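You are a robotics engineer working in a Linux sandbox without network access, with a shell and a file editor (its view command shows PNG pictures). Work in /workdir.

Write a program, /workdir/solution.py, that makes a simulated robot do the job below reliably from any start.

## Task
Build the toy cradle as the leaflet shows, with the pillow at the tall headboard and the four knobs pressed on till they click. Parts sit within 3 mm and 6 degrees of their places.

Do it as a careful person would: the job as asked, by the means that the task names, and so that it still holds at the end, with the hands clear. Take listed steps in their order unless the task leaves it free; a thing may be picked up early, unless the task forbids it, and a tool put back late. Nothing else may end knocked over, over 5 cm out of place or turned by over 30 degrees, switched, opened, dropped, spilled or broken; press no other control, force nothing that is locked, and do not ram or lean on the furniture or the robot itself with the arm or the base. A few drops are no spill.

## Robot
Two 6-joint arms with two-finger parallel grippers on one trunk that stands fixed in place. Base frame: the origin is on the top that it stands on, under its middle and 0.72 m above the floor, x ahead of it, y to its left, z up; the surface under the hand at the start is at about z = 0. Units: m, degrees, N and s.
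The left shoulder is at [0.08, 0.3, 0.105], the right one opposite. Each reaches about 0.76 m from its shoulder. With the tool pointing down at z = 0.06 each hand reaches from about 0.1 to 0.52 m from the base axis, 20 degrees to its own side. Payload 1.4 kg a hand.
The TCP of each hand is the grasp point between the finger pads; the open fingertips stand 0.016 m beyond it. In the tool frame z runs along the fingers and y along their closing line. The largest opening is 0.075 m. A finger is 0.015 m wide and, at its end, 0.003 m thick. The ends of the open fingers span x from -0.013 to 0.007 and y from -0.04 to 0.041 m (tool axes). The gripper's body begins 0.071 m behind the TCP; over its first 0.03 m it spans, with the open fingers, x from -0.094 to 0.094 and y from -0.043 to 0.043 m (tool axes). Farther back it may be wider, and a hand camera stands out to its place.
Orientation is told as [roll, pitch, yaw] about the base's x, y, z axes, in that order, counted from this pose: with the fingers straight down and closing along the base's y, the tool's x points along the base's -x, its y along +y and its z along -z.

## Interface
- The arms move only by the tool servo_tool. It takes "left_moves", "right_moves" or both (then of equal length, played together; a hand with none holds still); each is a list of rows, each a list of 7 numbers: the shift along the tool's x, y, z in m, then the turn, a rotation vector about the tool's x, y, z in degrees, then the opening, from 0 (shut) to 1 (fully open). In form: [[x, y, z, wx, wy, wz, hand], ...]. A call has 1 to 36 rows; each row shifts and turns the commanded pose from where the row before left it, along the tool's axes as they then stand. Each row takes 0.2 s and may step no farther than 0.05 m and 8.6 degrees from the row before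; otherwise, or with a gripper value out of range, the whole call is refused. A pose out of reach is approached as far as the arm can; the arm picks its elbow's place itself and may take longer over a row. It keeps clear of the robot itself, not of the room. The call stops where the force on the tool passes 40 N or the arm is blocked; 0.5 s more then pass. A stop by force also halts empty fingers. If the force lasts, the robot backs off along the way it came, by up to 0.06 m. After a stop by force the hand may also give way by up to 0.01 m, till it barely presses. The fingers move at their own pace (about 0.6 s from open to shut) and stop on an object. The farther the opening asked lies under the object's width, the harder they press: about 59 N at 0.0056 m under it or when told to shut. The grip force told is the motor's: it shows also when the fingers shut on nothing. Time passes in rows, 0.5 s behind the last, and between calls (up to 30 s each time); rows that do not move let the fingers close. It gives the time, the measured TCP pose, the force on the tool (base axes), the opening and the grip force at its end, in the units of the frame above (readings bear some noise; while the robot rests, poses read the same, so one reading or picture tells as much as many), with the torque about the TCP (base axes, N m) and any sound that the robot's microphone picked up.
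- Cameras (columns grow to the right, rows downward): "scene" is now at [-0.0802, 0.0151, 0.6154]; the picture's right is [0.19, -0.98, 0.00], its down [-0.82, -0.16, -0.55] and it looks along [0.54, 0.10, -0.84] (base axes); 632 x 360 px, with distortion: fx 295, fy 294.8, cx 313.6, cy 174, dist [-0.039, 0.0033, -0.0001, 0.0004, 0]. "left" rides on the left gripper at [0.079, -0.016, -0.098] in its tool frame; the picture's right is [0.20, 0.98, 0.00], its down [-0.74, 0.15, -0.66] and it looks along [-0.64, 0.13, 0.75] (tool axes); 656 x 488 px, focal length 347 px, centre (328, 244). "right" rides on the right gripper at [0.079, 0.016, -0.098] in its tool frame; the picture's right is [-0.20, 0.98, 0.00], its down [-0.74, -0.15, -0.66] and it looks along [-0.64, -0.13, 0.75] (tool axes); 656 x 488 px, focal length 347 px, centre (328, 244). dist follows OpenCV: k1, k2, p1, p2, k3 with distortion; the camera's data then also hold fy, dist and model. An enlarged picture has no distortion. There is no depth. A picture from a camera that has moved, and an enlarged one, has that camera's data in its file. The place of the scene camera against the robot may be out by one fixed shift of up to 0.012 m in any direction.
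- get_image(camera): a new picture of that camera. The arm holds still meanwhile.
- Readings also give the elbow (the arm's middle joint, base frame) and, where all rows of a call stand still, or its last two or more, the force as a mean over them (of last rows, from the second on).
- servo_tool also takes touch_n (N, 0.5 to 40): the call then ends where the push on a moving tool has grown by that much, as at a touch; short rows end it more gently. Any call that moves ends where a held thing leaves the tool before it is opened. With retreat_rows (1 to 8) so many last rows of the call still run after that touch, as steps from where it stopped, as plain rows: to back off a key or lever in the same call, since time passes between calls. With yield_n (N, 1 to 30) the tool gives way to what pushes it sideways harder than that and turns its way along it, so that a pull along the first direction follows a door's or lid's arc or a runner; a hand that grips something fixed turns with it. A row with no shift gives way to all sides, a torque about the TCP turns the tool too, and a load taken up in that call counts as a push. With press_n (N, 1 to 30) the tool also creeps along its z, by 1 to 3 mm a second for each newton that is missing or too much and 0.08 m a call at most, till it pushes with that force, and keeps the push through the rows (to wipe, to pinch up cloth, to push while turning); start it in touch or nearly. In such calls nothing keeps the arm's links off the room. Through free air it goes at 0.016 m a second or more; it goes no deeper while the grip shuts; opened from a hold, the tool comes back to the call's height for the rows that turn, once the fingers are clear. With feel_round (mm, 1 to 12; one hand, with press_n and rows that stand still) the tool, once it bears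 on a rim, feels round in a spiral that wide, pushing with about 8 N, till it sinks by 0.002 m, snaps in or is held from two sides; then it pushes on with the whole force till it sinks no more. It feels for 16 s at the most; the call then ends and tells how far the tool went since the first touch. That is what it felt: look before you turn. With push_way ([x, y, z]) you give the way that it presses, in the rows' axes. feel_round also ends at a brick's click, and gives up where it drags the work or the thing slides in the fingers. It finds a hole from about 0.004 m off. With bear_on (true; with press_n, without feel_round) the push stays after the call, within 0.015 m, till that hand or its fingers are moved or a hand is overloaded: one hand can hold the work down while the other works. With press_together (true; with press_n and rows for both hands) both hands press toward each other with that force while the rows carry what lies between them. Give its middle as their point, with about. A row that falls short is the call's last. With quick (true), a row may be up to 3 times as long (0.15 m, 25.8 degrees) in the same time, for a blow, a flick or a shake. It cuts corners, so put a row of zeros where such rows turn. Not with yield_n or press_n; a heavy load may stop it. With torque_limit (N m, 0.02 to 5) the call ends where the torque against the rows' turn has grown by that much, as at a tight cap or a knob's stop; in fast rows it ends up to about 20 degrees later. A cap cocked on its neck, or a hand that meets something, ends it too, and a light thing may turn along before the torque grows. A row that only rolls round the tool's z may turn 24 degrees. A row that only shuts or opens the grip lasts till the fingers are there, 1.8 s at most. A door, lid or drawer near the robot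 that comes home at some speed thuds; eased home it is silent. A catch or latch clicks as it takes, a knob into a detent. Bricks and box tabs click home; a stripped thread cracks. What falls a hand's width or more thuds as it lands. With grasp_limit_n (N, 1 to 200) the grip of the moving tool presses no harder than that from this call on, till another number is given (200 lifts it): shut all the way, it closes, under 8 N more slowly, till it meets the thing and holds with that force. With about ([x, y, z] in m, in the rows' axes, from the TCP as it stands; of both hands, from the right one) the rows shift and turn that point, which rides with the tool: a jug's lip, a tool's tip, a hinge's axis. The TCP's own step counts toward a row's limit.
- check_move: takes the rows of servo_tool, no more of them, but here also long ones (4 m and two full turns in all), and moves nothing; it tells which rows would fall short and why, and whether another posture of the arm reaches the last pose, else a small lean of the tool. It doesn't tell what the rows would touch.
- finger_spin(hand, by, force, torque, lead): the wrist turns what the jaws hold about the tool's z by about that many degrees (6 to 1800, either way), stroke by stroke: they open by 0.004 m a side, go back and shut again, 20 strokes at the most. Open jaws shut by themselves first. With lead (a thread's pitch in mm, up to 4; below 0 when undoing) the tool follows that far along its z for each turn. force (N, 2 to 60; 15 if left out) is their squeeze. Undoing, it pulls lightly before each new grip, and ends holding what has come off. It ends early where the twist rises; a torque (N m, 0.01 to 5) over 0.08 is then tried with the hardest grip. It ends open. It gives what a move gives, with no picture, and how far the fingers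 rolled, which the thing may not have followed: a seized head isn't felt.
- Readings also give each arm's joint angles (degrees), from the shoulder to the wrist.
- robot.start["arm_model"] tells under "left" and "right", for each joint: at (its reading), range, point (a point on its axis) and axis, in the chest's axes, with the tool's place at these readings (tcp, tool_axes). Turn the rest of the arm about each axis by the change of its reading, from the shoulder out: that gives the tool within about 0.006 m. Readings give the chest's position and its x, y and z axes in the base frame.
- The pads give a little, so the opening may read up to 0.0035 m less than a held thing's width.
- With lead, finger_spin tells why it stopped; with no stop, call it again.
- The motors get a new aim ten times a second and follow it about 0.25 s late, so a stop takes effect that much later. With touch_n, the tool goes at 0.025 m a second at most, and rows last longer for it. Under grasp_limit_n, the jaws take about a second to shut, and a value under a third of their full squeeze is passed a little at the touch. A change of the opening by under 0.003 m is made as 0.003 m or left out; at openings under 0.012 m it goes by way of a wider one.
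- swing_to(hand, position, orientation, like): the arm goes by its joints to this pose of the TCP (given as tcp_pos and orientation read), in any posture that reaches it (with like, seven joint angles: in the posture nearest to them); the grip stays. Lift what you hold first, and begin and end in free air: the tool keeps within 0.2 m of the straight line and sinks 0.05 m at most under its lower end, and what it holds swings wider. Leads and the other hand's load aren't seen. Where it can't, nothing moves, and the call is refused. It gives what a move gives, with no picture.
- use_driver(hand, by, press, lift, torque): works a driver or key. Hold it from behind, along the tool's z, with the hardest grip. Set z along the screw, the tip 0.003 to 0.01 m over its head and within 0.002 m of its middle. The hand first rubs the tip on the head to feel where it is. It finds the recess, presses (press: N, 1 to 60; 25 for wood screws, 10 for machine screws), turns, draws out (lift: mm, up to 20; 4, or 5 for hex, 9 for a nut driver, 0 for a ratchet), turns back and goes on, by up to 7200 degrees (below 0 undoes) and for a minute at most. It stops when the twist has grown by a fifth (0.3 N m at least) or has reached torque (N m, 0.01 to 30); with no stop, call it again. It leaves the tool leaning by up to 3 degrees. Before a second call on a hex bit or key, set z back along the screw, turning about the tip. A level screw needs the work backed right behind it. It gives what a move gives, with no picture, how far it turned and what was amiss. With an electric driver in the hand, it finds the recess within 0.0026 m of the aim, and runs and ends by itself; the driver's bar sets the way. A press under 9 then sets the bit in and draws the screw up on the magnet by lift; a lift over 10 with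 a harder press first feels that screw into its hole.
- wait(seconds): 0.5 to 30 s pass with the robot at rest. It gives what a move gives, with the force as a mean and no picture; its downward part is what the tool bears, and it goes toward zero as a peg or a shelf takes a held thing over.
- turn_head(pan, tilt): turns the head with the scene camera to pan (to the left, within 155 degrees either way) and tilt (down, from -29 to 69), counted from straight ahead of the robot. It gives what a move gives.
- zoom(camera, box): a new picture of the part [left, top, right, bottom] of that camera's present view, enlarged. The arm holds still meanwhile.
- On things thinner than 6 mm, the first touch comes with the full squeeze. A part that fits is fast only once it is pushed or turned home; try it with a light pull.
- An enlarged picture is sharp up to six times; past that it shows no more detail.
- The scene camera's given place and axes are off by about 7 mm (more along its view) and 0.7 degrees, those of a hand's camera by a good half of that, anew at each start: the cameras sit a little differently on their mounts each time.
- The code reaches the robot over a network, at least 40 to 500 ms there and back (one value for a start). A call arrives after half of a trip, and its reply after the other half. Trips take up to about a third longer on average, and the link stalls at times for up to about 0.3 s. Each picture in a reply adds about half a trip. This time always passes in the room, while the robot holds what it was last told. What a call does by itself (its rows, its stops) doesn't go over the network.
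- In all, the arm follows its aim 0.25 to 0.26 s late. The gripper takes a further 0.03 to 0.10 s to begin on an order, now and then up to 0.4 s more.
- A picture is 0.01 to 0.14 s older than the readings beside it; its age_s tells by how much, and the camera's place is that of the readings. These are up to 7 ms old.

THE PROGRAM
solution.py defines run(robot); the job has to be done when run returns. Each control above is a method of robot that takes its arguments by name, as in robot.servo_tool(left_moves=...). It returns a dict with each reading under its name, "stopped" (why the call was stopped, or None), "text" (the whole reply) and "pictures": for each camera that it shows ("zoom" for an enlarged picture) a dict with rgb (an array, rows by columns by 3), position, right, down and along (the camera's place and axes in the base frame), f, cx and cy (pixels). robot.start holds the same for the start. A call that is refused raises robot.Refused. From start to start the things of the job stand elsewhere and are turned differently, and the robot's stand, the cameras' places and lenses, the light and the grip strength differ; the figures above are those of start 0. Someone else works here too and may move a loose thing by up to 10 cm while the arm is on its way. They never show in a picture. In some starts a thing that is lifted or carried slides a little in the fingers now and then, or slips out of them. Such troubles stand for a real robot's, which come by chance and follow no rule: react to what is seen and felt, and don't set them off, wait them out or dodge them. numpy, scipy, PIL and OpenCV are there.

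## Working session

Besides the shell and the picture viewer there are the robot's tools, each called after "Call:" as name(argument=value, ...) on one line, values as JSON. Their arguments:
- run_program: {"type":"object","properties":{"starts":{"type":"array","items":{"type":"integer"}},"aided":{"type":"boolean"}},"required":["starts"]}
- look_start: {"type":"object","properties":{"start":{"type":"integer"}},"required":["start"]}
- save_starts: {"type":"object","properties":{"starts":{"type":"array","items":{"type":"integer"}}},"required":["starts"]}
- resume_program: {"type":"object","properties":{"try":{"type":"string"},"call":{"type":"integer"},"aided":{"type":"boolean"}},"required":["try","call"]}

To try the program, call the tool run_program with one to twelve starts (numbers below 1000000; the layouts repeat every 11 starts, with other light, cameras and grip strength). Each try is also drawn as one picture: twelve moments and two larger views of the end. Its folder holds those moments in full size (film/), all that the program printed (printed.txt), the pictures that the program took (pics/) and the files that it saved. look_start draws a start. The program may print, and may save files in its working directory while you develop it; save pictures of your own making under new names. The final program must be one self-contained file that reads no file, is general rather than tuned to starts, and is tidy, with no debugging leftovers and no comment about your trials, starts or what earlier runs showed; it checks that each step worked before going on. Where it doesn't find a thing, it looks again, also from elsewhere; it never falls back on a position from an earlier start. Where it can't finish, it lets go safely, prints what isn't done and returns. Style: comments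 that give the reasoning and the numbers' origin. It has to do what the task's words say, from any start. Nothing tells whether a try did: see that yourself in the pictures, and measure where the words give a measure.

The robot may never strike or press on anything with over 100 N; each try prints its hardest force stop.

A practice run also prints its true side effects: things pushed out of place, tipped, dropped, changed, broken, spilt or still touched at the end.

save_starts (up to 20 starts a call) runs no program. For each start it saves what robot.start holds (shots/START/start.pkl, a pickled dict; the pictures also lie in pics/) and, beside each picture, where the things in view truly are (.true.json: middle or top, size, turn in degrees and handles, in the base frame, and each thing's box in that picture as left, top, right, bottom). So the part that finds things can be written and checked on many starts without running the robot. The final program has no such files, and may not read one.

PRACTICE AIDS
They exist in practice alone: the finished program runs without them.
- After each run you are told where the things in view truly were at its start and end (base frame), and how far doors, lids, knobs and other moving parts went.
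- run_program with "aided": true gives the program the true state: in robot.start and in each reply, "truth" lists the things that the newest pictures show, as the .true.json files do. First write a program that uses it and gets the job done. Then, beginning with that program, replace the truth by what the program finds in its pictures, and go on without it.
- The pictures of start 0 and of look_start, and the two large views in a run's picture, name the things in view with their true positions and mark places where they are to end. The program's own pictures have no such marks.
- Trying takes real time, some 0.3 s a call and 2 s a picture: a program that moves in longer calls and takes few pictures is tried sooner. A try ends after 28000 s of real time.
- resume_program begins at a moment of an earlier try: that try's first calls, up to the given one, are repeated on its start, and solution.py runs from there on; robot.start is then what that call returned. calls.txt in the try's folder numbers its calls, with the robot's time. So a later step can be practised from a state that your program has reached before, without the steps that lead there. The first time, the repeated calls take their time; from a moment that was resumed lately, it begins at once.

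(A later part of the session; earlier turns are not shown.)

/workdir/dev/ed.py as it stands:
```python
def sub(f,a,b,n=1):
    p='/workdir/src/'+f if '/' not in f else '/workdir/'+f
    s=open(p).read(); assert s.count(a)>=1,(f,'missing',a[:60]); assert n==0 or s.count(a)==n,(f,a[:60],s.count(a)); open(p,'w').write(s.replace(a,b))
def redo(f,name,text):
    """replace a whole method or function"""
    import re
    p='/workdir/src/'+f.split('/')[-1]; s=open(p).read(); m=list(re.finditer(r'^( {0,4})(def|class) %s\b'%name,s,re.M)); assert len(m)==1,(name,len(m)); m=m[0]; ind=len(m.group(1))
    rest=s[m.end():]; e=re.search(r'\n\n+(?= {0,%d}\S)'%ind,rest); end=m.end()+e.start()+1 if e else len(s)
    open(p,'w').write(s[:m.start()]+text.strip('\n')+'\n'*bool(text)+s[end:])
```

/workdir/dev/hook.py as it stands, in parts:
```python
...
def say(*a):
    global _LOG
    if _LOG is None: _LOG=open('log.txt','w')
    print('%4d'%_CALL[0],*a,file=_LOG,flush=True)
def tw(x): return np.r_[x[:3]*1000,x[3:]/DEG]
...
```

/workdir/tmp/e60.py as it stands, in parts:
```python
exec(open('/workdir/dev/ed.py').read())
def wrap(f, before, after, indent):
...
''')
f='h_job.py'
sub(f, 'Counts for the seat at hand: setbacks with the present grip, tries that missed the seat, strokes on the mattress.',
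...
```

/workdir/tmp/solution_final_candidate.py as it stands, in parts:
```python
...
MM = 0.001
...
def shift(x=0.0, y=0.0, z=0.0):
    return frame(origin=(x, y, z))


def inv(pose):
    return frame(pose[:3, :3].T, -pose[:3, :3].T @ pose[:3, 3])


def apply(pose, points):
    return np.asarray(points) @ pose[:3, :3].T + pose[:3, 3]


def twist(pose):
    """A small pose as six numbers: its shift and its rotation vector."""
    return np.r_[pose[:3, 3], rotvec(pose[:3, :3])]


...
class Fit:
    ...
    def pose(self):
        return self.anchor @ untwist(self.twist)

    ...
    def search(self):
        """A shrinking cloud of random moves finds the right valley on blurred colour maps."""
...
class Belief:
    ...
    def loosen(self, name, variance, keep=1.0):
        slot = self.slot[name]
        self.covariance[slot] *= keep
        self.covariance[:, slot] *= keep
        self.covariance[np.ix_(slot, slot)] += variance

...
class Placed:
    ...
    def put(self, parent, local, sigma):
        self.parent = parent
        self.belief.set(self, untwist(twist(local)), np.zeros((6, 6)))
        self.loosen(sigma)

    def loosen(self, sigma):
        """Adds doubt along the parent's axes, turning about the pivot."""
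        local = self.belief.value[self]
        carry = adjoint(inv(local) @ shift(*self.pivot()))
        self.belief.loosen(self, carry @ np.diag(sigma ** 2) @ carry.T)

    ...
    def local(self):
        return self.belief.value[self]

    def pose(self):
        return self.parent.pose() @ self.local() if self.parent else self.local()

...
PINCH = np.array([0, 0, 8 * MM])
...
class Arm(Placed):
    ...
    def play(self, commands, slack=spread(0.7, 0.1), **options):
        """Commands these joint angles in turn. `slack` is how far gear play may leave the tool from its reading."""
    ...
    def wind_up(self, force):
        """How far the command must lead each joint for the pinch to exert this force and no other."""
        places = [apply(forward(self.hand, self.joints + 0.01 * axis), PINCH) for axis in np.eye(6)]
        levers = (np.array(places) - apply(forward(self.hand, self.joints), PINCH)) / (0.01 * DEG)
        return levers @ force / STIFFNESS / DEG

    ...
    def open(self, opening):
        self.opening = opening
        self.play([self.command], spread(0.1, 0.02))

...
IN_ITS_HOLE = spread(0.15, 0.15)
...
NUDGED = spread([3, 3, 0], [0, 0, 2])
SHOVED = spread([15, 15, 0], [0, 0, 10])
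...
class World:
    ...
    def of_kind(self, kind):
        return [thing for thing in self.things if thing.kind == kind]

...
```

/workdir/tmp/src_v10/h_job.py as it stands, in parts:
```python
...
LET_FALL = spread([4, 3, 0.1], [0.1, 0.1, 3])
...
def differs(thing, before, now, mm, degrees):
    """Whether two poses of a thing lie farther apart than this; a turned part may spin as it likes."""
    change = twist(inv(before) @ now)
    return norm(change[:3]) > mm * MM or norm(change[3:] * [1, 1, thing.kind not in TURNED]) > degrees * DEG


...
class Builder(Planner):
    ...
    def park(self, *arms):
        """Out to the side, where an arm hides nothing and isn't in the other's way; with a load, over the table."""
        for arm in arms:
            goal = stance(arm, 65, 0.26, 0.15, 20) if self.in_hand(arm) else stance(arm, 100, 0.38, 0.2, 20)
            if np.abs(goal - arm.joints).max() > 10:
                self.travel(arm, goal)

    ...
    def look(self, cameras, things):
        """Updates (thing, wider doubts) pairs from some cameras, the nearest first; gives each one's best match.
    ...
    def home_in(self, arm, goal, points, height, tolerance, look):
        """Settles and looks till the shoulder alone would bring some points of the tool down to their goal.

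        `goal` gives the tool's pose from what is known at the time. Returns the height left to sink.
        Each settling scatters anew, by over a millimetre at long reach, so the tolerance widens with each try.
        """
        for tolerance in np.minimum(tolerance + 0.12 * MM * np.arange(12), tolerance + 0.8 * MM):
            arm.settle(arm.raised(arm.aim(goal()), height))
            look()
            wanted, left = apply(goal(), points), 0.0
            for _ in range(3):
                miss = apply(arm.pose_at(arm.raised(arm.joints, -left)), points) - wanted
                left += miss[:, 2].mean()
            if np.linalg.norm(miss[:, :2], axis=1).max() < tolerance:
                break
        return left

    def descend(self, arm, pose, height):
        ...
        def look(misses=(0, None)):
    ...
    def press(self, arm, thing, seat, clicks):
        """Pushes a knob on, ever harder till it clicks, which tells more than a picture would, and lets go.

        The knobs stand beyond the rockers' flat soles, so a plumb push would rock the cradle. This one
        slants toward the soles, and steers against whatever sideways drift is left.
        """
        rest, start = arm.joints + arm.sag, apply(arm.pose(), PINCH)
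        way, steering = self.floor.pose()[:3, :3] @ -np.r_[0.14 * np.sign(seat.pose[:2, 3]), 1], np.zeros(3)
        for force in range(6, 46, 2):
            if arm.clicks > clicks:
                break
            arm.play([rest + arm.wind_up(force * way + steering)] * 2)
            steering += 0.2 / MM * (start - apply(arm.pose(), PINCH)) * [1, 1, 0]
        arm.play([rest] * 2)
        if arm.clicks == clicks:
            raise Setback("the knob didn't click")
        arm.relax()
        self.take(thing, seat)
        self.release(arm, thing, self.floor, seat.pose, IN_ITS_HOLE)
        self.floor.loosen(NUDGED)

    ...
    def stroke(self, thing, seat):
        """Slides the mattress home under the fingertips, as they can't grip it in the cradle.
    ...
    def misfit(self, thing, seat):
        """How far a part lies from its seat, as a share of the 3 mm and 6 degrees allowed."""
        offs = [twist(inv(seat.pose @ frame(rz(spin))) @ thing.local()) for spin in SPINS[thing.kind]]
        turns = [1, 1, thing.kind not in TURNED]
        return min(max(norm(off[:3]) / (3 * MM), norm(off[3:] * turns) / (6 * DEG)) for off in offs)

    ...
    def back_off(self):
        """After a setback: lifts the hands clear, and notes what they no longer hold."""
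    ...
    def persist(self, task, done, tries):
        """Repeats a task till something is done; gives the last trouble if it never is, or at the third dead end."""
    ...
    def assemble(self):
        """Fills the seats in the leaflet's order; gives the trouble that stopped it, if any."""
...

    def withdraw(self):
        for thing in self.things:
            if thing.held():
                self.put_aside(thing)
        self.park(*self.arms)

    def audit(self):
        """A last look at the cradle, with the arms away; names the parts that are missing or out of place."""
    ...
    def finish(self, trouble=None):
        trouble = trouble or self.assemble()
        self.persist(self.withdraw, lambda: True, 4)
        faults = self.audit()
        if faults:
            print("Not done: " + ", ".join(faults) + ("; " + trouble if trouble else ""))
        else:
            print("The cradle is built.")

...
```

View /workdir/tmp/m.png

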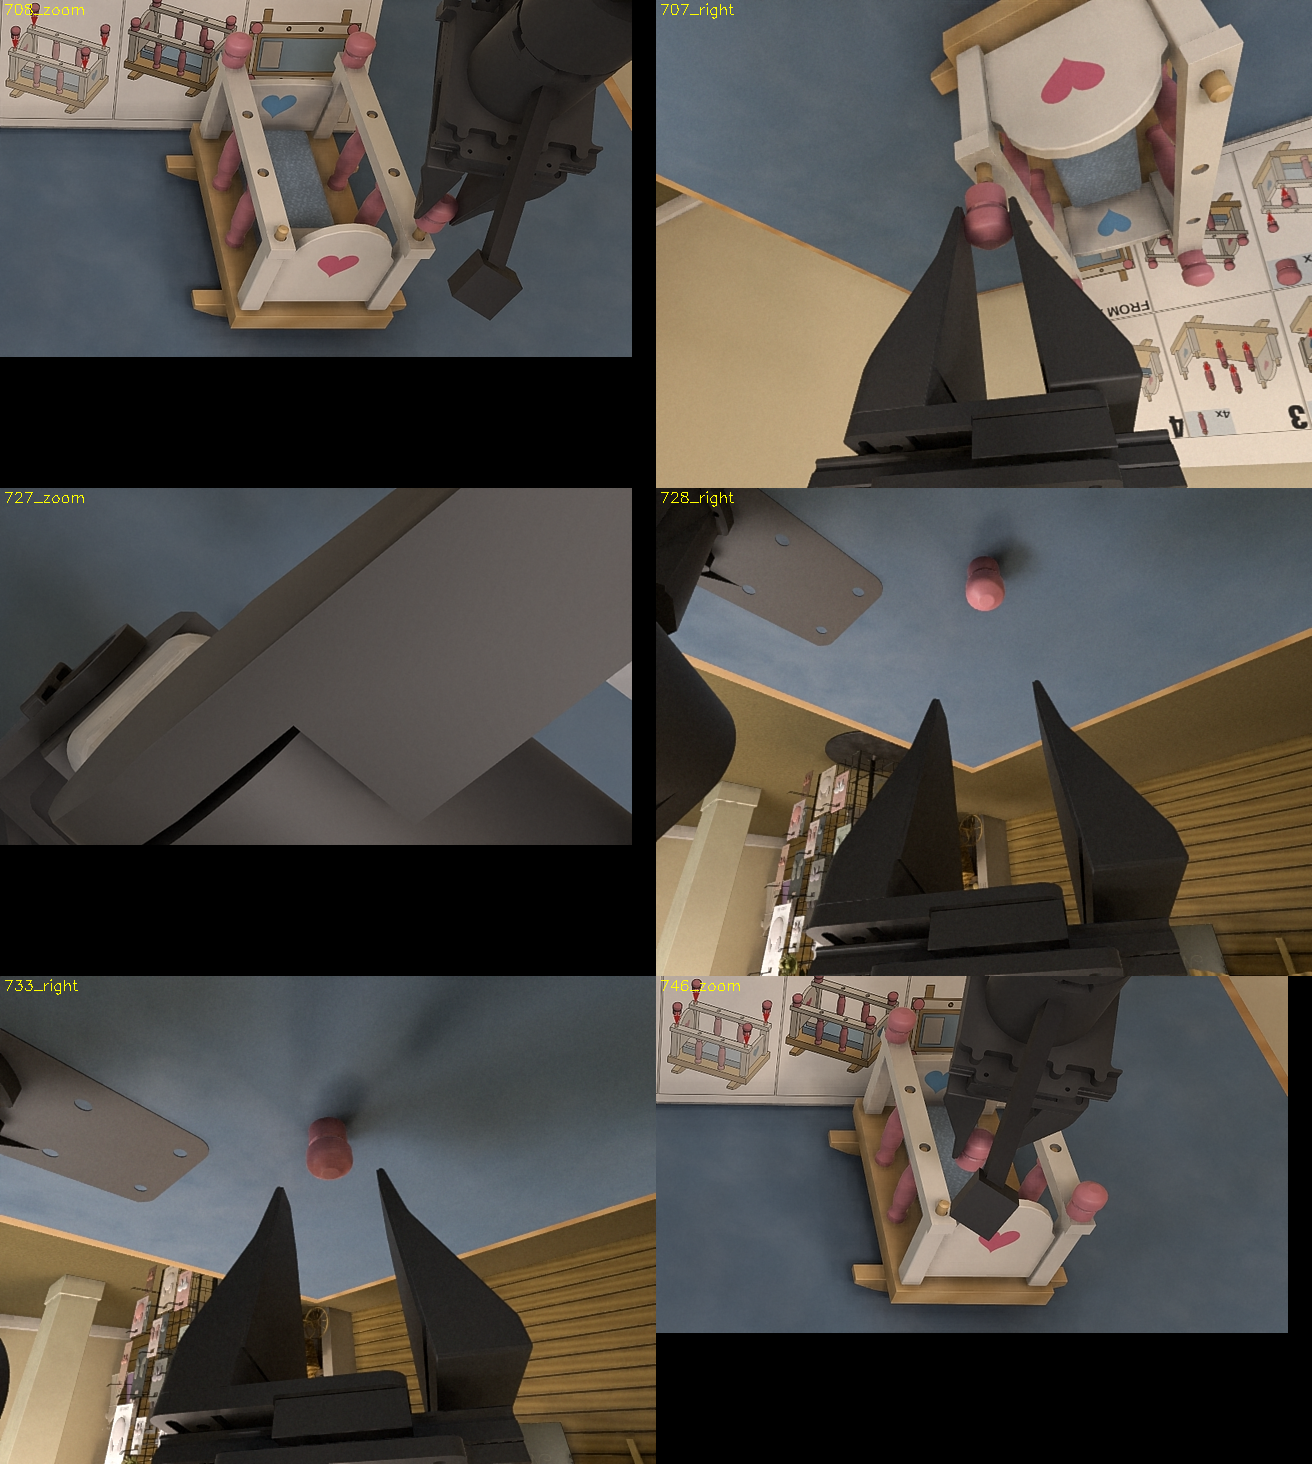

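```bash
cd /workdir && for f in runs/0[34]*/log.txt; do a=$(grep -B1 "SITS mattress" $f | grep misfit | tail -1 | sed 's/.*mattress//' | awk '{gsub(/[][]/,""); print $1,$2}'); b=$(sed -n '/AUDIT/,$p' $f | grep "misfit.*mattress" | sed 's/.*mattress//' | awk '{gsub(/[][]/,""); print $1,$2}'); [ -n "$a" -a -n "$b" ] && echo "$f | $a -> $b"; done; f=$(grep -l -F -- "-0.7   1.03" runs/04*/log.txt); echo $f; grep -E "FIT knob|press|snap|SITS knob|sink|thud" $f | cut -c1-170
```

```text
runs/030_start22/log.txt | 1.25 -0.05 -> 0.99 0.11
runs/030_start23/log.txt | 0.15 0.13 -> -0.05 -0.18
runs/030_start24/log.txt | -3.3 0.93 -> -3.09 0.51
runs/030_start25/log.txt | 0.04 -0.33 -> -0.15 -0.33
runs/030_start26/log.txt | -1.17 -0.01 -> -1.57 0.03
runs/030_start27/log.txt | -1.16 0.05 -> -1.24 0.07
runs/043_start44/log.txt | -1.22 0.07 -> -0.7 -0.3
runs/043_start45/log.txt | -0.18 0.18 -> 0.04 -0.02
runs/043_start46/log.txt | -1.01 -0.83 -> -0.87 -0.74
runs/043_start49/log.txt | -0.1 -0.67 -> -0.11 -0.84
runs/045_start32/log.txt | -1.08 -1.29 -> -0.97 -0.96
runs/045_start33/log.txt | -0.68 0.42 -> 0.1 0.29
runs/045_start34/log.txt | -0.04 0.73 -> 0.02 0.56
runs/045_start35/log.txt | -0.52 -1.31 -> -0.7 1.03
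runs/045_start36/log.txt | 0.97 -0.08 -> 0.84 0.01
runs/045_start35/log.txt
  64   sink h 0.1 off [-0.72 -0.25  0.19  0.23 -0.04 -0.07] F [ 0.9 -0.5  0.2]
 111   sink h -0.1 off [ 0.17 -0.06  0.06  0.07 -0.05 -0.06] F [-0.3 -0.7  0.5]
 162   sink h -0.3 off [ 0.2  -0.11  0.31  0.03 -0.09  0.07] F [-0.3 -0.8  1.2]
 205   sink h 0.4 off [-0.05 -0.39 -0.44  0.12  0.09  0.08] F [ 1.2 -0.4  1. ]
 261   sink h -0.0 off [ 0.69  0.15 -0.08  0.13 -0.23 -0.13] F [-0.5  0.  -0.5]
 307   sink h -0.0 off [ 0.31 -0.   -0.01  0.17 -0.07  0.04] F [ 0.  -0.4  1.7]
 373     press [ 0.   0.  -3.5] pinch [246.96  94.03  59.57] F [-0.1  1.   1.9]
 374     press [ 1.33 -0.42 -3.68] pinch [246.44  94.42  59.49] F [0.3 0.7 1.9]
 375     press [ 2.45 -0.98 -3.89] pinch [247.52  95.06  59.59] F [-1.1  0.4  2.4]
 376     press [ 2.79 -1.   -4.35] pinch [251.41  92.43  60.87] F [0.6 1.  1.3]
 442   sink h 0.4 off [ 0.03 -0.08 -0.43  0.06  0.15 -0.  ] F [-0.5  0.4  1. ]
 492   sink h 0.6 off [-0.44 -0.11 -0.41  0.14  0.08 -0.15] F [-0.2  0.1 -1.1]
 517 FIT knob [ 84.  45. 112.]
 531   sink h 0.7 off [-0.71  0.04 -0.41  0.22 -0.29  0.23] F [ 0.2 -0.1 -0.2]
 531     press [-0.97 -0.68 -6.  ] pinch [340.19 124.21 129.51] F [ 0.2 -0.1 -0.2]
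 532     press [-0.75 -0.68 -8.  ] pinch [337.43 123.1  128.42] F [-0.2  1.4  5.2]
 533     press [ -0.45  -0.72 -10.  ] pinch [337.1  123.29 128.34] F [0.6 0.2 6.3]
 534     press [ -0.14  -0.79 -12.  ] pinch [336.99 123.39 127.95] F [-0.1  0.   7.4]
 535     press [  0.15  -0.97 -14.  ] pinch [337.15 124.   127.46] F [ 0.9 -0.4  9.2]
 536     press [  0.45  -1.12 -16.  ] pinch [337.06 123.85 127.16] F [ 0.9 -0.8 11.5]
 537     press [  0.77  -1.24 -18.  ] pinch [336.96 123.65 126.76] F [ 0.1  1.3 12.7]
 538     press [  1.05  -1.37 -20.  ] pinch [337.16 123.75 126.56] F [-0.3  1.5 15.2]
 539     press [  1.24  -1.64 -22.  ] pinch [337.63 124.4  126.06] F [ 0.1  1.1 16.8]
 540    >> servo_tool None ['heard: snap']
 542 SITS knob floor (251.6 93.1 0.0 yaw -10.2 lean 0.0) TRUE [0.254, 0.091, 0.018] yaw 168.0 tilt 0 | TRUE [0.345, 0.118, 0.124] yaw -105.0 tilt 1
 636 FIT knob [-84. -45. 112.]
 649   sink h 2.5 off [-2.21 -1.25 -0.89  0.1  -0.28  0.16] F [ 0.5  1.  -0.2]
 671     press [ 0.98  0.67 -6.  ] pinch [156.86  67.81 129.24] F [-0.04  0.75 -0.04]
 672     press [ 1.28  0.64 -8.  ] pinch [157.03  69.08 128.79] F [ 0.2 -0.6  3.6]
 673     press [  1.48   0.53 -10.  ] pinch [157.49  69.49 128.49] F [ 0.1 -0.2  6.2]
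 674     press [  1.79   0.43 -12.  ] pinch [156.91  69.4  128.31] F [-0.4 -0.6  7.9]
 675     press [  2.     0.19 -14.  ] pinch [157.46  70.13 127.94] F [-0.6 -1.5  9.9]
 676     press [  2.3    0.01 -16.  ] pinch [156.99  69.84 127.73] F [-1.8  0.  11.8]
 677     press [  2.56  -0.2  -18.  ] pinch [157.18  69.94 127.73] F [-0.7 -0.2 13.8]
 678     press [  2.79  -0.46 -20.  ] pinch [157.34  70.25 127.45] F [-0.3  0.2 14.6]
 679     press [  3.06  -0.75 -22.  ] pinch [157.15  70.39 126.67] F [-0.2  0.  16.1]
 680     press [  3.32  -0.88 -24.  ] pinch [157.19  69.53 125.88] F [-2.  -1.2 18.5]
 681     press [  3.45  -0.64 -26.  ] pinch [157.84  67.74 124.32] F [-0.8 -1.3 18. ]
 682    >> servo_tool None ['heard: snap']
 684 SITS knob floor (250.2 95.0 0.0 yaw -10.6 lean 0.0) TRUE [0.254, 0.091, 0.018] yaw 168.0 tilt 0 | TRUE [0.162, 0.064, 0.124] yaw -65.0 tilt 1
 707 FIT knob [ 84. -45. 112.]
 751   sink h 1.2 off [-1.17  0.72 -0.74 -0.12 -0.42  0.1 ] F [0.8 1.8 1.3]
 751     press [-0.67  0.98 -6.  ] pinch [322.96  33.48 130.84] F [0.8 1.8 1.3]
 752     press [-0.52  1.09 -8.  ] pinch [321.09  34.56 130.32] F [1.7 0.7 5.5]
 753     press [ -0.34   1.18 -10.  ] pinch [320.98  34.65 130.  ] F [-0.3 -1.6  4.7]
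 754     press [ -0.15   1.28 -12.  ] pinch [320.88  34.65 129.8 ] F [ 0.6 -0.1  6.8]
 755     press [  0.08   1.33 -14.  ] pinch [320.68  34.85 129.4 ] F [-0.3 -0.3 10. ]
 756     press [  0.28   1.41 -16.  ] pinch [320.89  34.74 129.08] F [-0.3 -2.4 11.7]
 757     press [  0.47   1.5  -18.  ] pinch [320.89  34.64 128.88] F [-0.2 -0.7 13.6]
 758     press [  0.6    1.65 -20.  ] pinch [321.21  34.35 128.79] F [ 0.6 -2.  17.7]
 759     press [  0.66   1.86 -22.  ] pinch [321.53  34.06 128.49] F [-1.3 -1.  18.4]
 760    >> servo_tool None ['heard: snap']
 762 SITS knob floor (250.8 95.2 0.0 yaw -10.7 lean 0.0) TRUE [0.254, 0.091, 0.018] yaw 168.0 tilt 0 | TRUE [0.327, 0.029, 0.124] yaw 46.0 tilt 0
 784 FIT knob [-84.  45. 112.]
 802   sink h 0.8 off [-1.61  0.29  0.02 -0.02 -0.36 -0.1 ] F [ 1.4 -0.5  0.8]
 802     press [ 0.68 -0.98 -6.  ] pinch [175.56 151.99 129.69] F [ 1.4 -0.5  0.8]
 803     press [ 0.53 -1.05 -8.  ] pinch [177.42 150.7  128.36] F [0.6 2.4 6.7]
 804     press [  0.42  -1.05 -10.  ] pinch [177.23 150.39 127.98] F [0.9 3.1 8.8]
 805     press [  0.39  -0.93 -12.  ] pinch [176.84 149.76 127.29] F [-0.5  1.3  9.7]
 806     press [  0.38  -0.73 -14.  ] pinch [176.74 149.34 126.78] F [ 0.   1.7 12.9]
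 807     press [  0.4   -0.38 -16.  ] pinch [176.55 148.6  126.14] F [ 0.   0.2 12.3]
 808     press [  0.53   0.   -18.  ] pinch [176.04 148.47 125.73] F [ 0.2  0.3 13.2]
 809     press [  0.64  -0.01 -20.  ] pinch [176.17 150.43 125.06] F [-0.5  0.3 14.6]
 810    >> servo_tool None ['heard: snap']
 812 SITS knob floor (250.9 95.3 0.0 yaw -10.4 lean 0.0) TRUE [0.254, 0.091, 0.018] yaw 168.0 tilt 1 | TRUE [0.182, 0.155, 0.124] yaw -69.0 tilt 1
```

```bash
cd /workdir && cat > tmp/t11.py <<'EOF'
import glob,re,sys,numpy as np
np.set_printoptions(precision=1,suppress=True,linewidth=220)
def vec(s): return np.array([float(x) for x in s.split()])
for f in sorted(sum([glob.glob('/workdir/runs/%s*/log.txt'%r) for r in sys.argv[1:]],[])):
    P=[]; seat=None
    for l in open(f):
        m=re.search(r'FIT knob \[(.*?)\]',l)
        if m: seat=vec(m.group(1)); P=[]
        m=re.search(r'press \[(.*?)\] pinch \[(.*?)\] F \[(.*?)\]',l)
        if m and seat is not None: P.append([vec(g) for g in m.groups()])
        m=re.search(r'SITS knob floor \(\S+ \S+ \S+ yaw (\S+)',l)
        if m and P:
            a=np.radians(float(m.group(1))); R=np.array([[np.cos(a),np.sin(a)],[-np.sin(a),np.cos(a)]]); s=-np.sign(seat[:2])
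            P=np.array(P); d=(P[:,1,:2]-P[0,1,:2])@R.T*s; c=P[:,0,:2]@R.T*s; F=-P[:,2,:2]@R.T*s
            print(f.split('/')[-2][:3],f.split('start')[1][:2],'N%2d'%-P[-1,0,2],'slant %5.2f %5.2f'%tuple(c[-1]/-P[-1,0,2]),'read %5.2f %5.2f'%tuple(F[-3:].mean(0)/max(P[-3:,2,2].mean(),1)),'in-x',d[[1,-1],0] if len(d)>1 else '','in-y',d[1:,1],'dz %.1f'%(P[-1,1,2]-P[min(1,len(P)-1),1,2])); P=[]
EOF
python3 tmp/t11.py 030 043 045 | cut -c1-175
```

```text
030 22 N20 slant -0.02  0.07 read  0.07 -0.01 in-x [1.2 3.5] in-y [1.3 1.3 1.4 1.1 0.5 0.6 0.6] dz -2.4
030 22 N22 slant -0.04  0.11 read -0.07  0.13 in-x [1.7 3.1] in-y [ 0.6  0.4  0.8  0.5  0.7  0.5  0.3 -0.1] dz -3.1
030 22 N12 slant  0.10  0.04 read -0.01 -0.02 in-x [0.9 0.7] in-y [1.7 2.  2.3] dz -0.7
030 22 N14 slant  0.11  0.15 read  0.01  0.07 in-x [0.8 0.4] in-y [-0.2 -0.  -0.2 -0. ] dz -1.2
030 23 N26 slant -0.03  0.04 read -0.02  0.08 in-x [1.5 2.7] in-y [1.  1.2 0.9 1.1 1.3 1.8 1.7 1.7 0.7 0.7] dz -3.8
030 23 N12 slant  0.04  0.12 read  0.18  0.14 in-x [1.9 2.2] in-y [-0.3  0.5  1.2] dz -0.5
030 24 N24 slant -0.07  0.05 read  0.02  0.04 in-x [1.4 3.3] in-y [ 1.7  1.7  1.7  1.7  1.4  1.3  1.6  1.3 -1.4] dz -3.5
030 24 N20 slant -0.01  0.11 read -0.03  0.14 in-x [2.2 2.2] in-y [0.6 0.4 0.3 0.6 0.3 0.3 0.3] dz -2.2
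030 24 N22 slant  0.02  0.04 read -0.03  0.05 in-x [2.5 1.2] in-y [1.  1.2 1.8 2.2 1.  1.4 1.6 1.3] dz -4.3
030 24 N24 slant  0.05  0.15 read  0.03  0.19 in-x [1.  1.3] in-y [-0.2 -0.1 -0.2 -0.3 -0.2 -0.1 -0.1 -0.1 -0.2] dz -2.3
030 25 N14 slant  0.01  0.10 read  0.04  0.02 in-x [1.7 2.8] in-y [0.4 0.5 0.8 0.9] dz -0.8
030 25 N20 slant -0.09  0.12 read -0.06  0.08 in-x [2.8 3.3] in-y [ 1.2  1.   0.8  0.6 -0.7 -0.7 -0. ] dz -3.3
030 25 N12 slant  0.11  0.04 read  0.19 -0.03 in-x [0.7 0.4] in-y [1.6 2.2 2.1] dz -0.9
030 25 N24 slant  0.13  0.16 read  0.07  0.12 in-x [-0.2  0.9] in-y [ 0.   0.  -0.5 -0.3 -0.4  0.  -0.   0.  -0.6] dz -2.8
030 26 N14 slant  0.04  0.08 read  0.12 -0.04 in-x [1.3 2. ] in-y [1.2 1.1 1.1 0.8] dz -1.5
030 26 N20 slant -0.03 -0.02 read  0.04  0.01 in-x [0.7 3.1] in-y [1.5 1.8 1.9 2.  3.  2.7 3. ] dz -3.0
030 26 N24 slant  0.08  0.02 read  0.08  0.04 in-x [1.1 1. ] in-y [ 1.8  2.1  2.   2.4  2.7  2.8  0.5  0.7 -0.6] dz -5.6
030 27 N12 slant  0.08  0.07 read  0.09  0.18 in-x [1.1 1.4] in-y [0.8 1.7 1.8] dz -0.5
030 27 N16 slant  0.11  0.09 read  0.14  0.06 in-x [-0.   1.5] in-y [0.5 0.6 0.7 0.8 0.9] dz -0.9
030 27 N14 slant  0.12  0.08 read  0.08  0.06 in-x [0.2 0.7] in-y [0.9 1.1 1.2 1.2] dz -0.4
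043 44 N26 slant  0.05  0.08 read  0.04  0.11 in-x [0.5 1.7] in-y [ 1.   1.1  1.8  1.9  2.1  1.9  1.5 -0.8 -1.4 -1.1] dz -3.7
043 44 N20 slant -0.04  0.06 read -0.05  0.05 in-x [1.5 3.5] in-y [1.3 1.3 1.4 1.1 1.2 0.7 0.5] dz -2.4
043 44 N16 slant -0.02  0.07 read -0.01  0.11 in-x [2.7 2.5] in-y [1.7 1.5 1.2 0.6 0.5] dz -1.9
043 45 N20 slant -0.02  0.06 read  0.02  0.06 in-x [1.8 2.7] in-y [1.3 1.2 0.4 1.4 1.2 1.4 1.3] dz -1.6
043 45 N16 slant  0.15  0.06 read  0.03  0.03 in-x [-0.1 -0.1] in-y [1.1 1.3 1.2 1.2 1.4] dz -0.7
043 45 N18 slant -0.01  0.05 read  0.07  0.09 in-x [1.6 2.7] in-y [1.  1.1 1.4 1.3 1.3 1.5] dz -1.4
043 45 N18 slant  0.14  0.12 read  0.10 -0.01 in-x [-0.1  0.4] in-y [-0.   0.6  0.2  0.1  0.9  0.5] dz -1.5
043 49 N14 slant  0.02  0.06 read -0.03  0.01 in-x [1.8 2.2] in-y [1.2 1.2 1.3 2. ] dz -0.9
043 49 N24 slant  0.02  0.04 read -0.04  0.04 in-x [0.7 2.2] in-y [2.  1.9 1.8 1.3 1.5 1.5 0.5 0.9 0.5] dz -2.5
043 49 N26 slant  0.06  0.05 read  0.05  0.08 in-x [-0.1  2.3] in-y [0.8 1.4 1.3 1.2 1.1 1.2 1.3 1.5 1.4 0.7] dz -3.5
043 49 N20 slant  0.08  0.09 read  0.06  0.08 in-x [-0.   1.5] in-y [0.1 0.7 0.6 1.  0.8 1.  1.2] dz -1.0
045 30 N14 slant  0.06  0.10 read  0.10  0.19 in-x [1.1 1.6] in-y [0.9 0.9 0.6 0.5] dz -0.8
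045 32 N12 slant -0.02  0.08 read -0.02  0.08 in-x [2.7 3.5] in-y [1.5 0.8 1. ] dz -0.8
045 32 N18 slant -0.07  0.05 read -0.03  0.14 in-x [2.9 3.4] in-y [0.2 0.6 1.4 2.  2.1 2. ] dz -1.7
045 32 N30 slant  0.07  0.09 read  0.06  0.09 in-x [0.9 0.6] in-y [ 1.2  1.7  2.1  2.1  2.5  3.2  3.2  2.3 -2.1 -3.8 -2.8 -2.3] dz -8.3
045 32 N12 slant  0.08  0.16 read  0.09  0.12 in-x [0.9 1.5] in-y [-0.1 -0.4 -0.6] dz -0.7
045 33 N22 slant -0.01  0.07 read -0.04  0.06 in-x [1.4 2.6] in-y [1.  0.8 1.1 1.1 1.  0.9 1.2 1.1] dz -2.3
045 33 N16 slant -0.04  0.07 read  0.08 -0.03 in-x [3.  2.6] in-y [1.6 1.3 1.1 1.  0.2] dz -1.8
045 33 N16 slant  0.08  0.00 read  0.05  0.02 in-x [1.1 0.7] in-y [1.7 1.9 1.9 2.3 3. ] dz -1.9
045 33 N18 slant  0.13  0.15 read  0.07  0.15 in-x [-0.2  0.5] in-y [ 0.1 -0.1  0.1 -0.2 -0.2 -0.3] dz -1.6
045 34 N20 slant -0.02  0.06 read  0.02  0.05 in-x [1.4 2.9] in-y [0.8 1.2 0.9 1.4 1.2 1.1 1.4] dz -1.6
045 34 N16 slant -0.00  0.07 read  0.05  0.15 in-x [1.5 2.9] in-y [0.8 1.2 1.1 1.4 1.4] dz -1.3
045 34 N14 slant  0.07  0.05 read -0.05  0.14 in-x [1.2 1.3] in-y [1.  1.1 1.5 2.4] dz -2.1
045 34 N14 slant  0.13  0.07 read  0.03  0.16 in-x [0.5 0. ] in-y [1.1 1.  1.1 1.8] dz -0.5
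045 35 N22 slant -0.07  0.06 read -0.02  0.09 in-x [2.5 2.6] in-y [1.6 1.5 1.4 0.7 0.9 1.1 1.  0.3] dz -2.4
045 35 N26 slant  0.13  0.00 read  0.05  0.06 in-x [-0.1  1. ] in-y [1.3 1.8 1.6 2.4 2.  2.2 2.5 2.6 1.8 0.1] dz -4.5
045 35 N22 slant -0.01  0.09 read -0.00  0.08 in-x [2.  1.5] in-y [0.7 0.8 0.8 0.9 0.9 0.8 0.5 0.3] dz -1.8
045 35 N20 slant  0.03 -0.01 read  0.01  0.02 in-x [2.1 0.9] in-y [0.9 1.3 2.  2.4 3.2 3.4 1.4] dz -3.3
045 36 N14 slant  0.02  0.09 read -0.03  0.03 in-x [1.7 2.2] in-y [1.  1.1 0.8 0.7] dz -0.5
045 36 N14 slant -0.07  0.08 read  0.02  0.01 in-x [3.  3.4] in-y [ 2.1  1.3  1.1 -0.1] dz -2.3
045 36 N24 slant  0.13 -0.01 read  0.08  0.03 in-x [0.3 0.5] in-y [1.5 1.6 2.2 2.2 1.9 1.8 2.4 2.1 2. ] dz -4.5
045 36 N16 slant  0.12  0.16 read  0.05  0.02 in-x [0.3 0.7] in-y [-0.2 -0.2 -0.3 -0.1 -0.8] dz -1.9
```

```bash
cd /workdir && cat > tmp/e61.py <<'EOF'
exec(open('/workdir/dev/ed.py').read())
f='h_job.py'
sub(f, '''        The knobs stand beyond the rockers' flat soles, so a plumb push would rock the cradle. This one
        slants toward the soles, and steers against whatever sideways drift is left.
        """
        rest, start = arm.joints + arm.sag, apply(arm.pose(), PINCH)
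        way, steering = self.floor.pose()[:3, :3] @ -np.r_[0.14 * np.sign(seat.pose[:2, 3]), 1], np.zeros(3)
        for force in range(6, 46, 2):
            if arm.clicks > clicks:
                break
            arm.play([rest + arm.wind_up(force * way + steering)] * 2)
            steering += 0.2 / MM * (start - apply(arm.pose(), PINCH)) * [1, 1, 0]
        arm.play([rest] * 2)
''', '''        The knobs stand 5 and 10 mm beyond the rockers' flat soles, so a plumb push would rock the cradle and
        shake the mattress. A slant of 0.14 both ways meets the table 18 mm farther in. Play and flex let the
        hand drift in by up to 4 mm; more means sliding, a drift back means rocking, and the push steers against both.
        """
        rest, start = arm.joints + arm.sag, apply(arm.pose(), PINCH)
        inward_and_down = self.floor.pose()[:3, :3] * -np.r_[np.sign(seat.pose[:2, 3]), 1]
        steering, deepest = np.zeros(2), np.zeros(2)
        for force in range(6, 46, 2):
            if arm.clicks > clicks:
                break
            arm.play([rest + arm.wind_up(inward_and_down @ np.r_[0.14 * force + steering, force])] * 2)
            drift = (apply(arm.pose(), PINCH) - start) @ inward_and_down[:, :2]
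            deepest = np.clip(drift, deepest, 4 * MM)
            steering += 0.2 / MM * (deepest - drift)
        arm.play(list(np.linspace(arm.command, rest, 8)[1:]))
''')
sub(f, '''    def withdraw(self):''', '''    def mattress_shifted(self):
        """Whether the later steps have shaken the mattress, which lies loose, near the end of what is allowed."""
        thing = self.of_kind("mattress")[0]
        before = thing.local()
        thing.loosen(LET_FALL)
        self.look([self.scene], [(self.floor, (NUDGED, SHOVED)), (thing, ())])
        if differs(thing, before, thing.local(), 1.2, 2) and self.misfit(thing, thing.seat) > 0.85:
            thing.seat = None
        return not thing.seat

    def withdraw(self):''')
sub(f, '''        trouble = trouble or self.assemble()
        self.persist(self.withdraw, lambda: True, 4)
        faults = self.audit()
''', '''        for _ in range(3):
            trouble = trouble or self.assemble()
            self.persist(self.withdraw, lambda: True, 4)
            if trouble or not self.mattress_shifted():
                break
        faults = self.audit()
''')
EOF
python3 tmp/e61.py && for r in 045_start32 045_start35 043_start49 045_start36; do echo $r $(grep -E "SITS rail" runs/$r/log.txt | awk '{print $1}'); ls runs/$r/state | sort -n | tr '\n' ' '; echo; done; ./sm 045 32; ./sm 045 35
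```

```text
045_start32 455 508
18.pkl 25.pkl 31.pkl 61.pkl 70.pkl 104.pkl 110.pkl 116.pkl 164.pkl 184.pkl 229.pkl 274.pkl 319.pkl 366.pkl 417.pkl 452.pkl 455.pkl 508.pkl 553.pkl 584.pkl 614.pkl 673.pkl 
045_start35 447 497
26.pkl 69.pkl 116.pkl 167.pkl 210.pkl 266.pkl 313.pkl 361.pkl 383.pkl 396.pkl 447.pkl 497.pkl 544.pkl 573.pkl 613.pkl 656.pkl 686.pkl 764.pkl 
043_start49 483 535
33.pkl 85.pkl 132.pkl 155.pkl 206.pkl 248.pkl 294.pkl 341.pkl 367.pkl 379.pkl 411.pkl 435.pkl 483.pkl 535.pkl 602.pkl 666.pkl 716.pkl 737.pkl 783.pkl 
045_start36 383 434
18.pkl 65.pkl 109.pkl 157.pkl 195.pkl 238.pkl 284.pkl 332.pkl 383.pkl 395.pkl 431.pkl 434.pkl 458.pkl 490.pkl 535.pkl 593.pkl 
== 045_start32 hfssssmrrkkkk worst misfit 0.56 snaps 4 ['721 END clock 1640.5 cpu 57']
    22 !! seize Setback the headboard has moved  < PICK headboard left cost
    29 !! seize Setback the headboard has moved  < PICK headboard left cost
    58 !! fit_in Setback the cradle has moved  < FIT headboard [84. 0.
    68 !! fit_in Setback the cradle has moved  < FIT headboard [84. 0.
    108 !! seize Setback the footboard has moved  < PICK footboard left cost
    114 !! seize Setback the footboard has moved  < PICK footboard left cost
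    181 >> servo_tool stopped in row 24 (left hand): the held thing left the tool; the commanded pose is now the measured one ['stopped in row 24 (left hand): the held thing < PICK spindle left cost
    181 !! fetch Setback stopped in row 24 (left hand): the held thing left the tool; the commanded pose is now the measured one  < PICK spindle left cost
    447 NOTE drop rail (201.0 129.6 139.9 yaw 167.6 lean 0.3) < FIT rail [ 0.
    449 !! fit_in Setback the held thing left the tool  < FIT rail [ 0.
    579 NOTE drop knob (261.6 26.1 154.3 yaw 62.6 lean 0.3) < FIT knob [-84. 45.
    581 !! settle Setback the held thing left the tool  < FIT knob [-84. 45.
== 045_start35 hfssssmrrkkkk worst misfit 0.47 snaps 4 ['817 END clock 2094.1 cpu 86']
    17 seek mattress False (0.0 0.0 0.0 yaw 0.0 lean 0.0) < 
    359 !! check_seat Setback the mattress doesn't sit right  < FIT mattress [ 0.
    393 !! seize Setback the rail isn't where it was  < PICK rail left cost
    568 NOTE drop knob (379.6 -113.3 82.2 yaw 1.2 lean 0.3) < PICK knob right cost
    570 !! fetch Setback the held thing left the tool  < PICK knob right cost
    599 SETDOWN knob (230.6 459.0 9.4 yaw 30.0 lean 87.0) < SETDOWN knob (230.6 459.0
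    654 !! check_seat Setback the knob doesn't sit right  < FIT knob [-84. -45.
```

```bash
cd /workdir && cat > tmp/e62.py <<'EOF'
exec(open('/workdir/dev/ed.py').read())
f='h_job.py'
redo(f,'mattress_shifted','''
    def recheck_mattress(self):
        """The mattress lies loose. If later steps have shaken it to the edge of what is allowed, its seat opens again."""
        thing = self.of_kind("mattress")[0]
        before = thing.local()
        thing.loosen(LET_FALL)
        self.look([self.scene], [(self.floor, (NUDGED, SHOVED)), (thing, ())])
        if differs(thing, before, thing.local(), 1.2, 2) and self.misfit(thing, thing.seat) > 0.85:
            thing.seat = None
        return thing.seat is not None
''')
sub(f,'if trouble or not self.mattress_shifted():','if trouble or self.recheck_mattress():')
sub(f,'If later steps have shaken it to the edge of what is allowed, its seat opens again.','If later steps have shaken it nearly out of place, its seat opens again.')
EOF
python3 tmp/e62.py && cat > dev/nudge.py <<'EOF'
# dev only: displaces the mattress at the end, to practise putting it right
_re0=Builder.recheck_mattress; _ONCE=[]
def _re(w):
    if not _ONCE:
        _ONCE.append(1); t=w.of_kind('mattress')[0]; seat=t.seat; say('NOTE first recheck',_re0(w),tw(twist(inv(seat.pose)@t.local()))); keep=t.local()
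        t.seat=None; t.put(w.floor,shift(NUDGE[0]*MM,NUDGE[1]*MM)@seat.pose,LET_FALL)
        try: w.stroke(t,seat)
        except Setback as e: say('NOTE nudged',e); w.back_off()
        w.park(*w.arms); t.seat=seat; t.put(w.floor,keep,IN_ITS_HOLE)
    return _re0(w)
Builder.recheck_mattress=_re
NUDGE=(0,-5)
EOF
echo "045_start32 508" > dev/resume.txt && python3 build.py dev dev/nudge.py
```

```text
2331 lines
```

Call:
resume_program(try="045_start32", call=508, aided=true)

```text
start 32: the program ran to its end; ended at 1739 s after 253 calls; force stops 0; side effects: none; picture: runs/050_start32/film.png
truly, at the start (base frame, m): cradle floor middle [0.201, 0.088, 0.018], turned -14.0 degrees; footboard middle [0.246, 0.376, 0.053], turned -68.0 degrees; spindle middle [0.237, 0.318, 0.048], turned -68.0 degrees; spindle middle [0.293, 0.341, 0.048], turned -68.0 degrees; spindle middle [0.255, 0.275, 0.048], turned -68.0 degrees; spindle middle [0.31, 0.298, 0.048], turned -68.0 degrees; cradle mattress middle [0.426, -0.136, 0.013], turned 94.0 degrees; cradle rail middle [0.228, -0.149, 0.005], turned -16.0 degrees; cradle rail middle [0.216, -0.061, 0.005], turned -16.0 degrees; cradle knob middle [0.421, 0.003, 0.012], turned -118.0 degrees; cradle knob middle [0.234, -0.219, 0.012], turned 11.0 degrees; cradle knob middle [0.458, -0.276, 0.012], turned -149.0 degrees; cradle knob middle [0.302, -0.326, 0.012], turned -142.0 degrees; peg holder middle [0.254, 0.356, 0.008], turned -68.0 degrees; soother middle [0.388, 0.49, 0.015], turned -90.0 degrees; parts holder middle [0.388, 0.555, 0.006], turned -90.0 degrees
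truly, at the end (base frame, m): cradle floor middle [0.201, 0.088, 0.018], turned -13.0 degrees; headboard middle [0.119, 0.107, 0.074], turned 167.0 degrees; footboard middle [0.283, 0.069, 0.073], turned 167.0 degrees; spindle middle [0.163, 0.051, 0.068], turned -88.0 degrees; spindle middle [0.184, 0.138, 0.068], turned -133.0 degrees; spindle middle [0.218, 0.038, 0.068], turned -88.0 degrees; spindle middle [0.238, 0.125, 0.068], turned -88.0 degrees; cradle mattress middle [0.201, 0.087, 0.049], turned -13.0 degrees; cradle rail middle [0.191, 0.044, 0.107], turned -13.0 degrees; cradle rail middle [0.212, 0.132, 0.107], turned -13.0 degrees; cradle knob middle [0.293, 0.112, 0.124], turned -100.0 degrees; cradle knob middle [0.109, 0.063, 0.124], turned 133.0 degrees; cradle knob middle [0.273, 0.025, 0.124], turned -103.0 degrees; cradle knob middle [0.13, 0.151, 0.124], turned -53.0 degrees; right doll leg middle [0.22, 0.555, 0.016], turned -90.0 degrees; left doll leg middle [0.296, 0.555, 0.016], turned -90.0 degrees
The cradle is built.
```

```bash
cd /workdir; python3 tmp/t11.py 050 | cut -c1-175; sed -n '/NOTE first/,$p' runs/050_start32/log.txt | grep -v -E "settle|sees (knob|rail|spindle|headboard|footboard)|misfit .* (knob|rail|spindle|headboard|footboard)" | cut -c1-190
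```

```text
050 32 N12 slant  0.11  0.15 read  0.03  0.07 in-x [2.6 6.1] in-y [1.  2.3 2. ] dz -1.0
050 32 N18 slant  0.13  0.15 read  0.08  0.00 in-x [2.3 4.8] in-y [-0.1 -0.1 -0.3 -0.3 -0.1  0.2] dz -2.2
050 32 N24 slant  0.14  0.12 read  0.13  0.16 in-x [1.3 4. ] in-y [0.7 1.5 2.5 3.  3.4 3.8 4.4 4.7 5.6] dz -5.3
050 32 N12 slant  0.14  0.17 read -0.01  0.10 in-x [1.2 2.4] in-y [-0.5 -0.6 -0.4] dz -0.6
 715 NOTE first recheck True [-0.54 -0.26 -0.12 -0.03 -0.5   0.09]
 715 FIT stroke
 717       #104 scene sees floor n=398 sup 0.91 fill 0.96 sur 1.5 [-0.1  -0.15  0.02  0.02 -0.01  0.01]
 718       #105 left sees floor n=480 sup 0.95 fill 0.94 sur 2.0 [ 1.83  1.46  0.08  0.45 -0.51 -0.41]
 719       #106 left sees floor n=497 sup 0.96 fill 0.95 sur 0.5 [ 0.01  0.03  0.02  0.03 -0.02 -0.03]
 723       #107 left sees floor n=389 sup 0.90 fill 0.95 sur 1.2 [ 1.38 -0.07  0.11  0.16  0.    0.01]
 723   home_in left 7.3 miss [0.95 0.26] n 1
 725   lower 7.3 went 6.6 F [-0.2  0.8  0.4]
 725     press [ 0.   0.  -3.5] pinch [189.74  89.63  59.99] F [-0.2  0.8  0.4]
 726     press [-0.27 -1.6  -3.64] pinch [189.34  89.84  59.7 ] F [ 0.8 -0.1  1.3]
 727     press [-0.36 -2.8  -3.81] pinch [188.43  87.82  59.83] F [ 0.8 -1.   2.4]
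 728     press [-0.48 -2.88 -4.1 ] pinch [188.61  82.23  60.45] F [-0.5  1.1  0.8]
 732       #108 left sees floor n=260 sup 0.95 fill 0.96 sur 1.5 [-1.07  1.27 -0.26  0.15 -0.08 -0.23]
 732       #109 left sees mattress n=144 sup 0.99 fill 0.96 sur 1.0 [-2.    2.39 -0.02  0.01  0.03  0.02]
 733       #110 scene sees floor n=382 sup 0.92 fill 0.96 sur 1.1 [-0.08 -0.05  0.02  0.01 -0.01  0.01]
 733       #111 scene sees mattress n=44 sup 0.95 fill 0.85 sur 1.6 [-0.22  0.18  0.01  0.    0.08 -0.07]
 735       #112 scene sees floor n=301 sup 0.92 fill 0.96 sur 1.1 [-0.04 -0.08  0.02  0.01 -0.   -0.01]
 735       #113 scene sees mattress n=70 sup 0.94 fill 0.84 sur 1.1 [-0.14  0.23  0.03 -0.01  0.15 -0.25]
 735   misfit 1.20 mattress [-2.31  2.75  0.02 -0.01  0.22 -0.3 ]
 735 !! check_seat Setback the mattress doesn't sit right 
 735 NOTE nudged the mattress doesn't sit right
 738       #114 scene sees floor n=342 sup 0.86 fill 0.94 sur 1.0 [-0.04 -0.07  0.01  0.01 -0.    0.  ]
 738       #115 scene sees mattress n=70 sup 0.99 fill 0.85 sur 1.7 [-0.61  2.77 -0.04 -0.   -0.25 -0.02]
 738   misfit 0.92 mattress [-1.15  2.51 -0.16 -0.03 -0.74  0.08]
 738   misfit 0.92 mattress [-1.15  2.51 -0.16 -0.03 -0.74  0.08]
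 738   misfit 0.92 mattress [-1.15  2.51 -0.16 -0.03 -0.74  0.08]
 738   misfit 0.92 mattress [-1.15  2.51 -0.16 -0.03 -0.74  0.08]
 738 FIT stroke
 740       #116 scene sees floor n=380 sup 0.91 fill 0.96 sur 1.1 [-0.03 -0.05  0.02  0.01 -0.01  0.01]
 741       #117 left sees floor n=259 sup 0.92 fill 0.99 sur 0.8 [-0.57 -0.04  0.03 -0.05 -0.14 -0.03]
 742       #118 left sees floor n=257 sup 0.92 fill 0.99 sur 0.4 [ 0.03  0.04  0.03  0.   -0.03  0.01]
 746       #119 left sees floor n=394 sup 0.90 fill 0.97 sur 1.6 [ 1.58 -0.13  0.3   0.24 -0.01  0.01]
 746   home_in left 6.6 miss [ 0.32 -0.15] n 1
 750   lower 6.6 went 5.0 F [-0.9  0.5  1. ]
 750     press [ 0.   0.  -3.5] pinch [188.75  82.88  60.95] F [-0.9  0.5  1. ]
 751     press [-0.05  1.11 -3.44] pinch [187.81  82.98  59.66] F [ 0.7 -1.5  2.1]
 752     press [ 0.    1.64 -3.43] pinch [187.3   85.85  59.89] F [ 0.3 -0.6  0.9]
 756       #120 left sees floor n=255 sup 0.96 fill 0.97 sur 1.3 [-0.38  0.85 -0.17  0.13 -0.13 -0.23]
 756       #121 left sees mattress n=139 sup 0.98 fill 0.95 sur 1.3 [-1.24  0.99  0.04  0.02  0.17 -0.02]
 757       #122 scene sees floor n=381 sup 0.91 fill 0.97 sur 1.0 [-0.01 -0.05  0.02  0.01 -0.01  0.01]
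 757       #123 scene sees mattress n=50 sup 0.92 fill 0.84 sur 1.8 [ 0.32  0.05 -0.04  0.   -0.11 -0.  ]
 759       #124 scene sees floor n=301 sup 0.94 fill 0.96 sur 1.1 [-0.03 -0.05  0.02  0.01 -0.01 -0.01]
 759       #125 scene sees mattress n=73 sup 0.95 fill 0.84 sur 1.8 [ 0.59  0.17 -0.05 -0.   -0.23 -0.13]
 759   misfit 0.42 mattress [-0.37  1.19 -0.04  0.01 -0.24 -0.13]
 759 SITS mattress floor (189.8 85.7 0.0 yaw 167.4 lean 0.0) TRUE [0.201, 0.088, 0.018] yaw -13.0 tilt 0 | TRUE [0.201, 0.087, 0.049] yaw -13.0 tilt 0
 760       #126 scene sees floor n=342 sup 0.93 fill 0.95 sur 0.9 [-0.01 -0.05  0.01  0.01 -0.01  0.  ]
 760       #127 scene sees mattress n=72 sup 0.94 fill 0.85 sur 1.7 [ 0.03 -0.03 -0.05  0.01 -0.26  0.1 ]
 760 AUDIT
 761       #128 scene sees floor n=344 sup 0.92 fill 0.95 sur 0.9 [ 0.01 -0.04  0.01  0.01 -0.    0.  ]
 761       see -> None spindle
 761       see -> None spindle
 761       see -> None spindle
 761       see -> None spindle
 761       #135 scene sees mattress n=71 sup 0.94 fill 0.85 sur 0.9 [ 0.18  0.08 -0.15 -0.12 -0.78  0.23]
 761   misfit 0.43 mattress [-0.17  1.25 -0.23 -0.11 -1.26  0.2 ]
 761 END clock 1737.8 cpu 19
```

```bash
cd /workdir && cat > tmp/e63.py <<'EOF'
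exec(open('/workdir/dev/ed.py').read())
f='h_job.py'
sub(f,'''        The knobs stand 5 and 10 mm beyond the rockers' flat soles, so a plumb push would rock the cradle and
        shake the mattress. A slant of 0.14 both ways meets the table 18 mm farther in. Play and flex let the
        hand drift in by up to 4 mm; more means sliding, a drift back means rocking, and the push steers against both.
''','''        The knobs stand beyond the rockers' flat soles, so a plumb push would rock the cradle and shake the
        mattress. This one slants to meet the table 10 mm farther in along the cradle and 18 mm across it. Play and
        flex let the hand drift in by 4 mm; more means sliding, a drift back means rocking, and it steers against both.
''')
sub(f,'steering, deepest = np.zeros(2), np.zeros(2)','slant, steering, deepest = np.array([0.08, 0.14]), np.zeros(2), np.zeros(2)')
sub(f,'np.r_[0.14 * force + steering, force]','np.r_[slant * force + steering, force]')
EOF
python3 tmp/e63.py && rm -f dev/resume.txt && python3 build.py && awk 'length>120' solution.py; python3 build.py dev; cp -r src tmp/src_v11
```

```text
2191 lines
2317 lines
```

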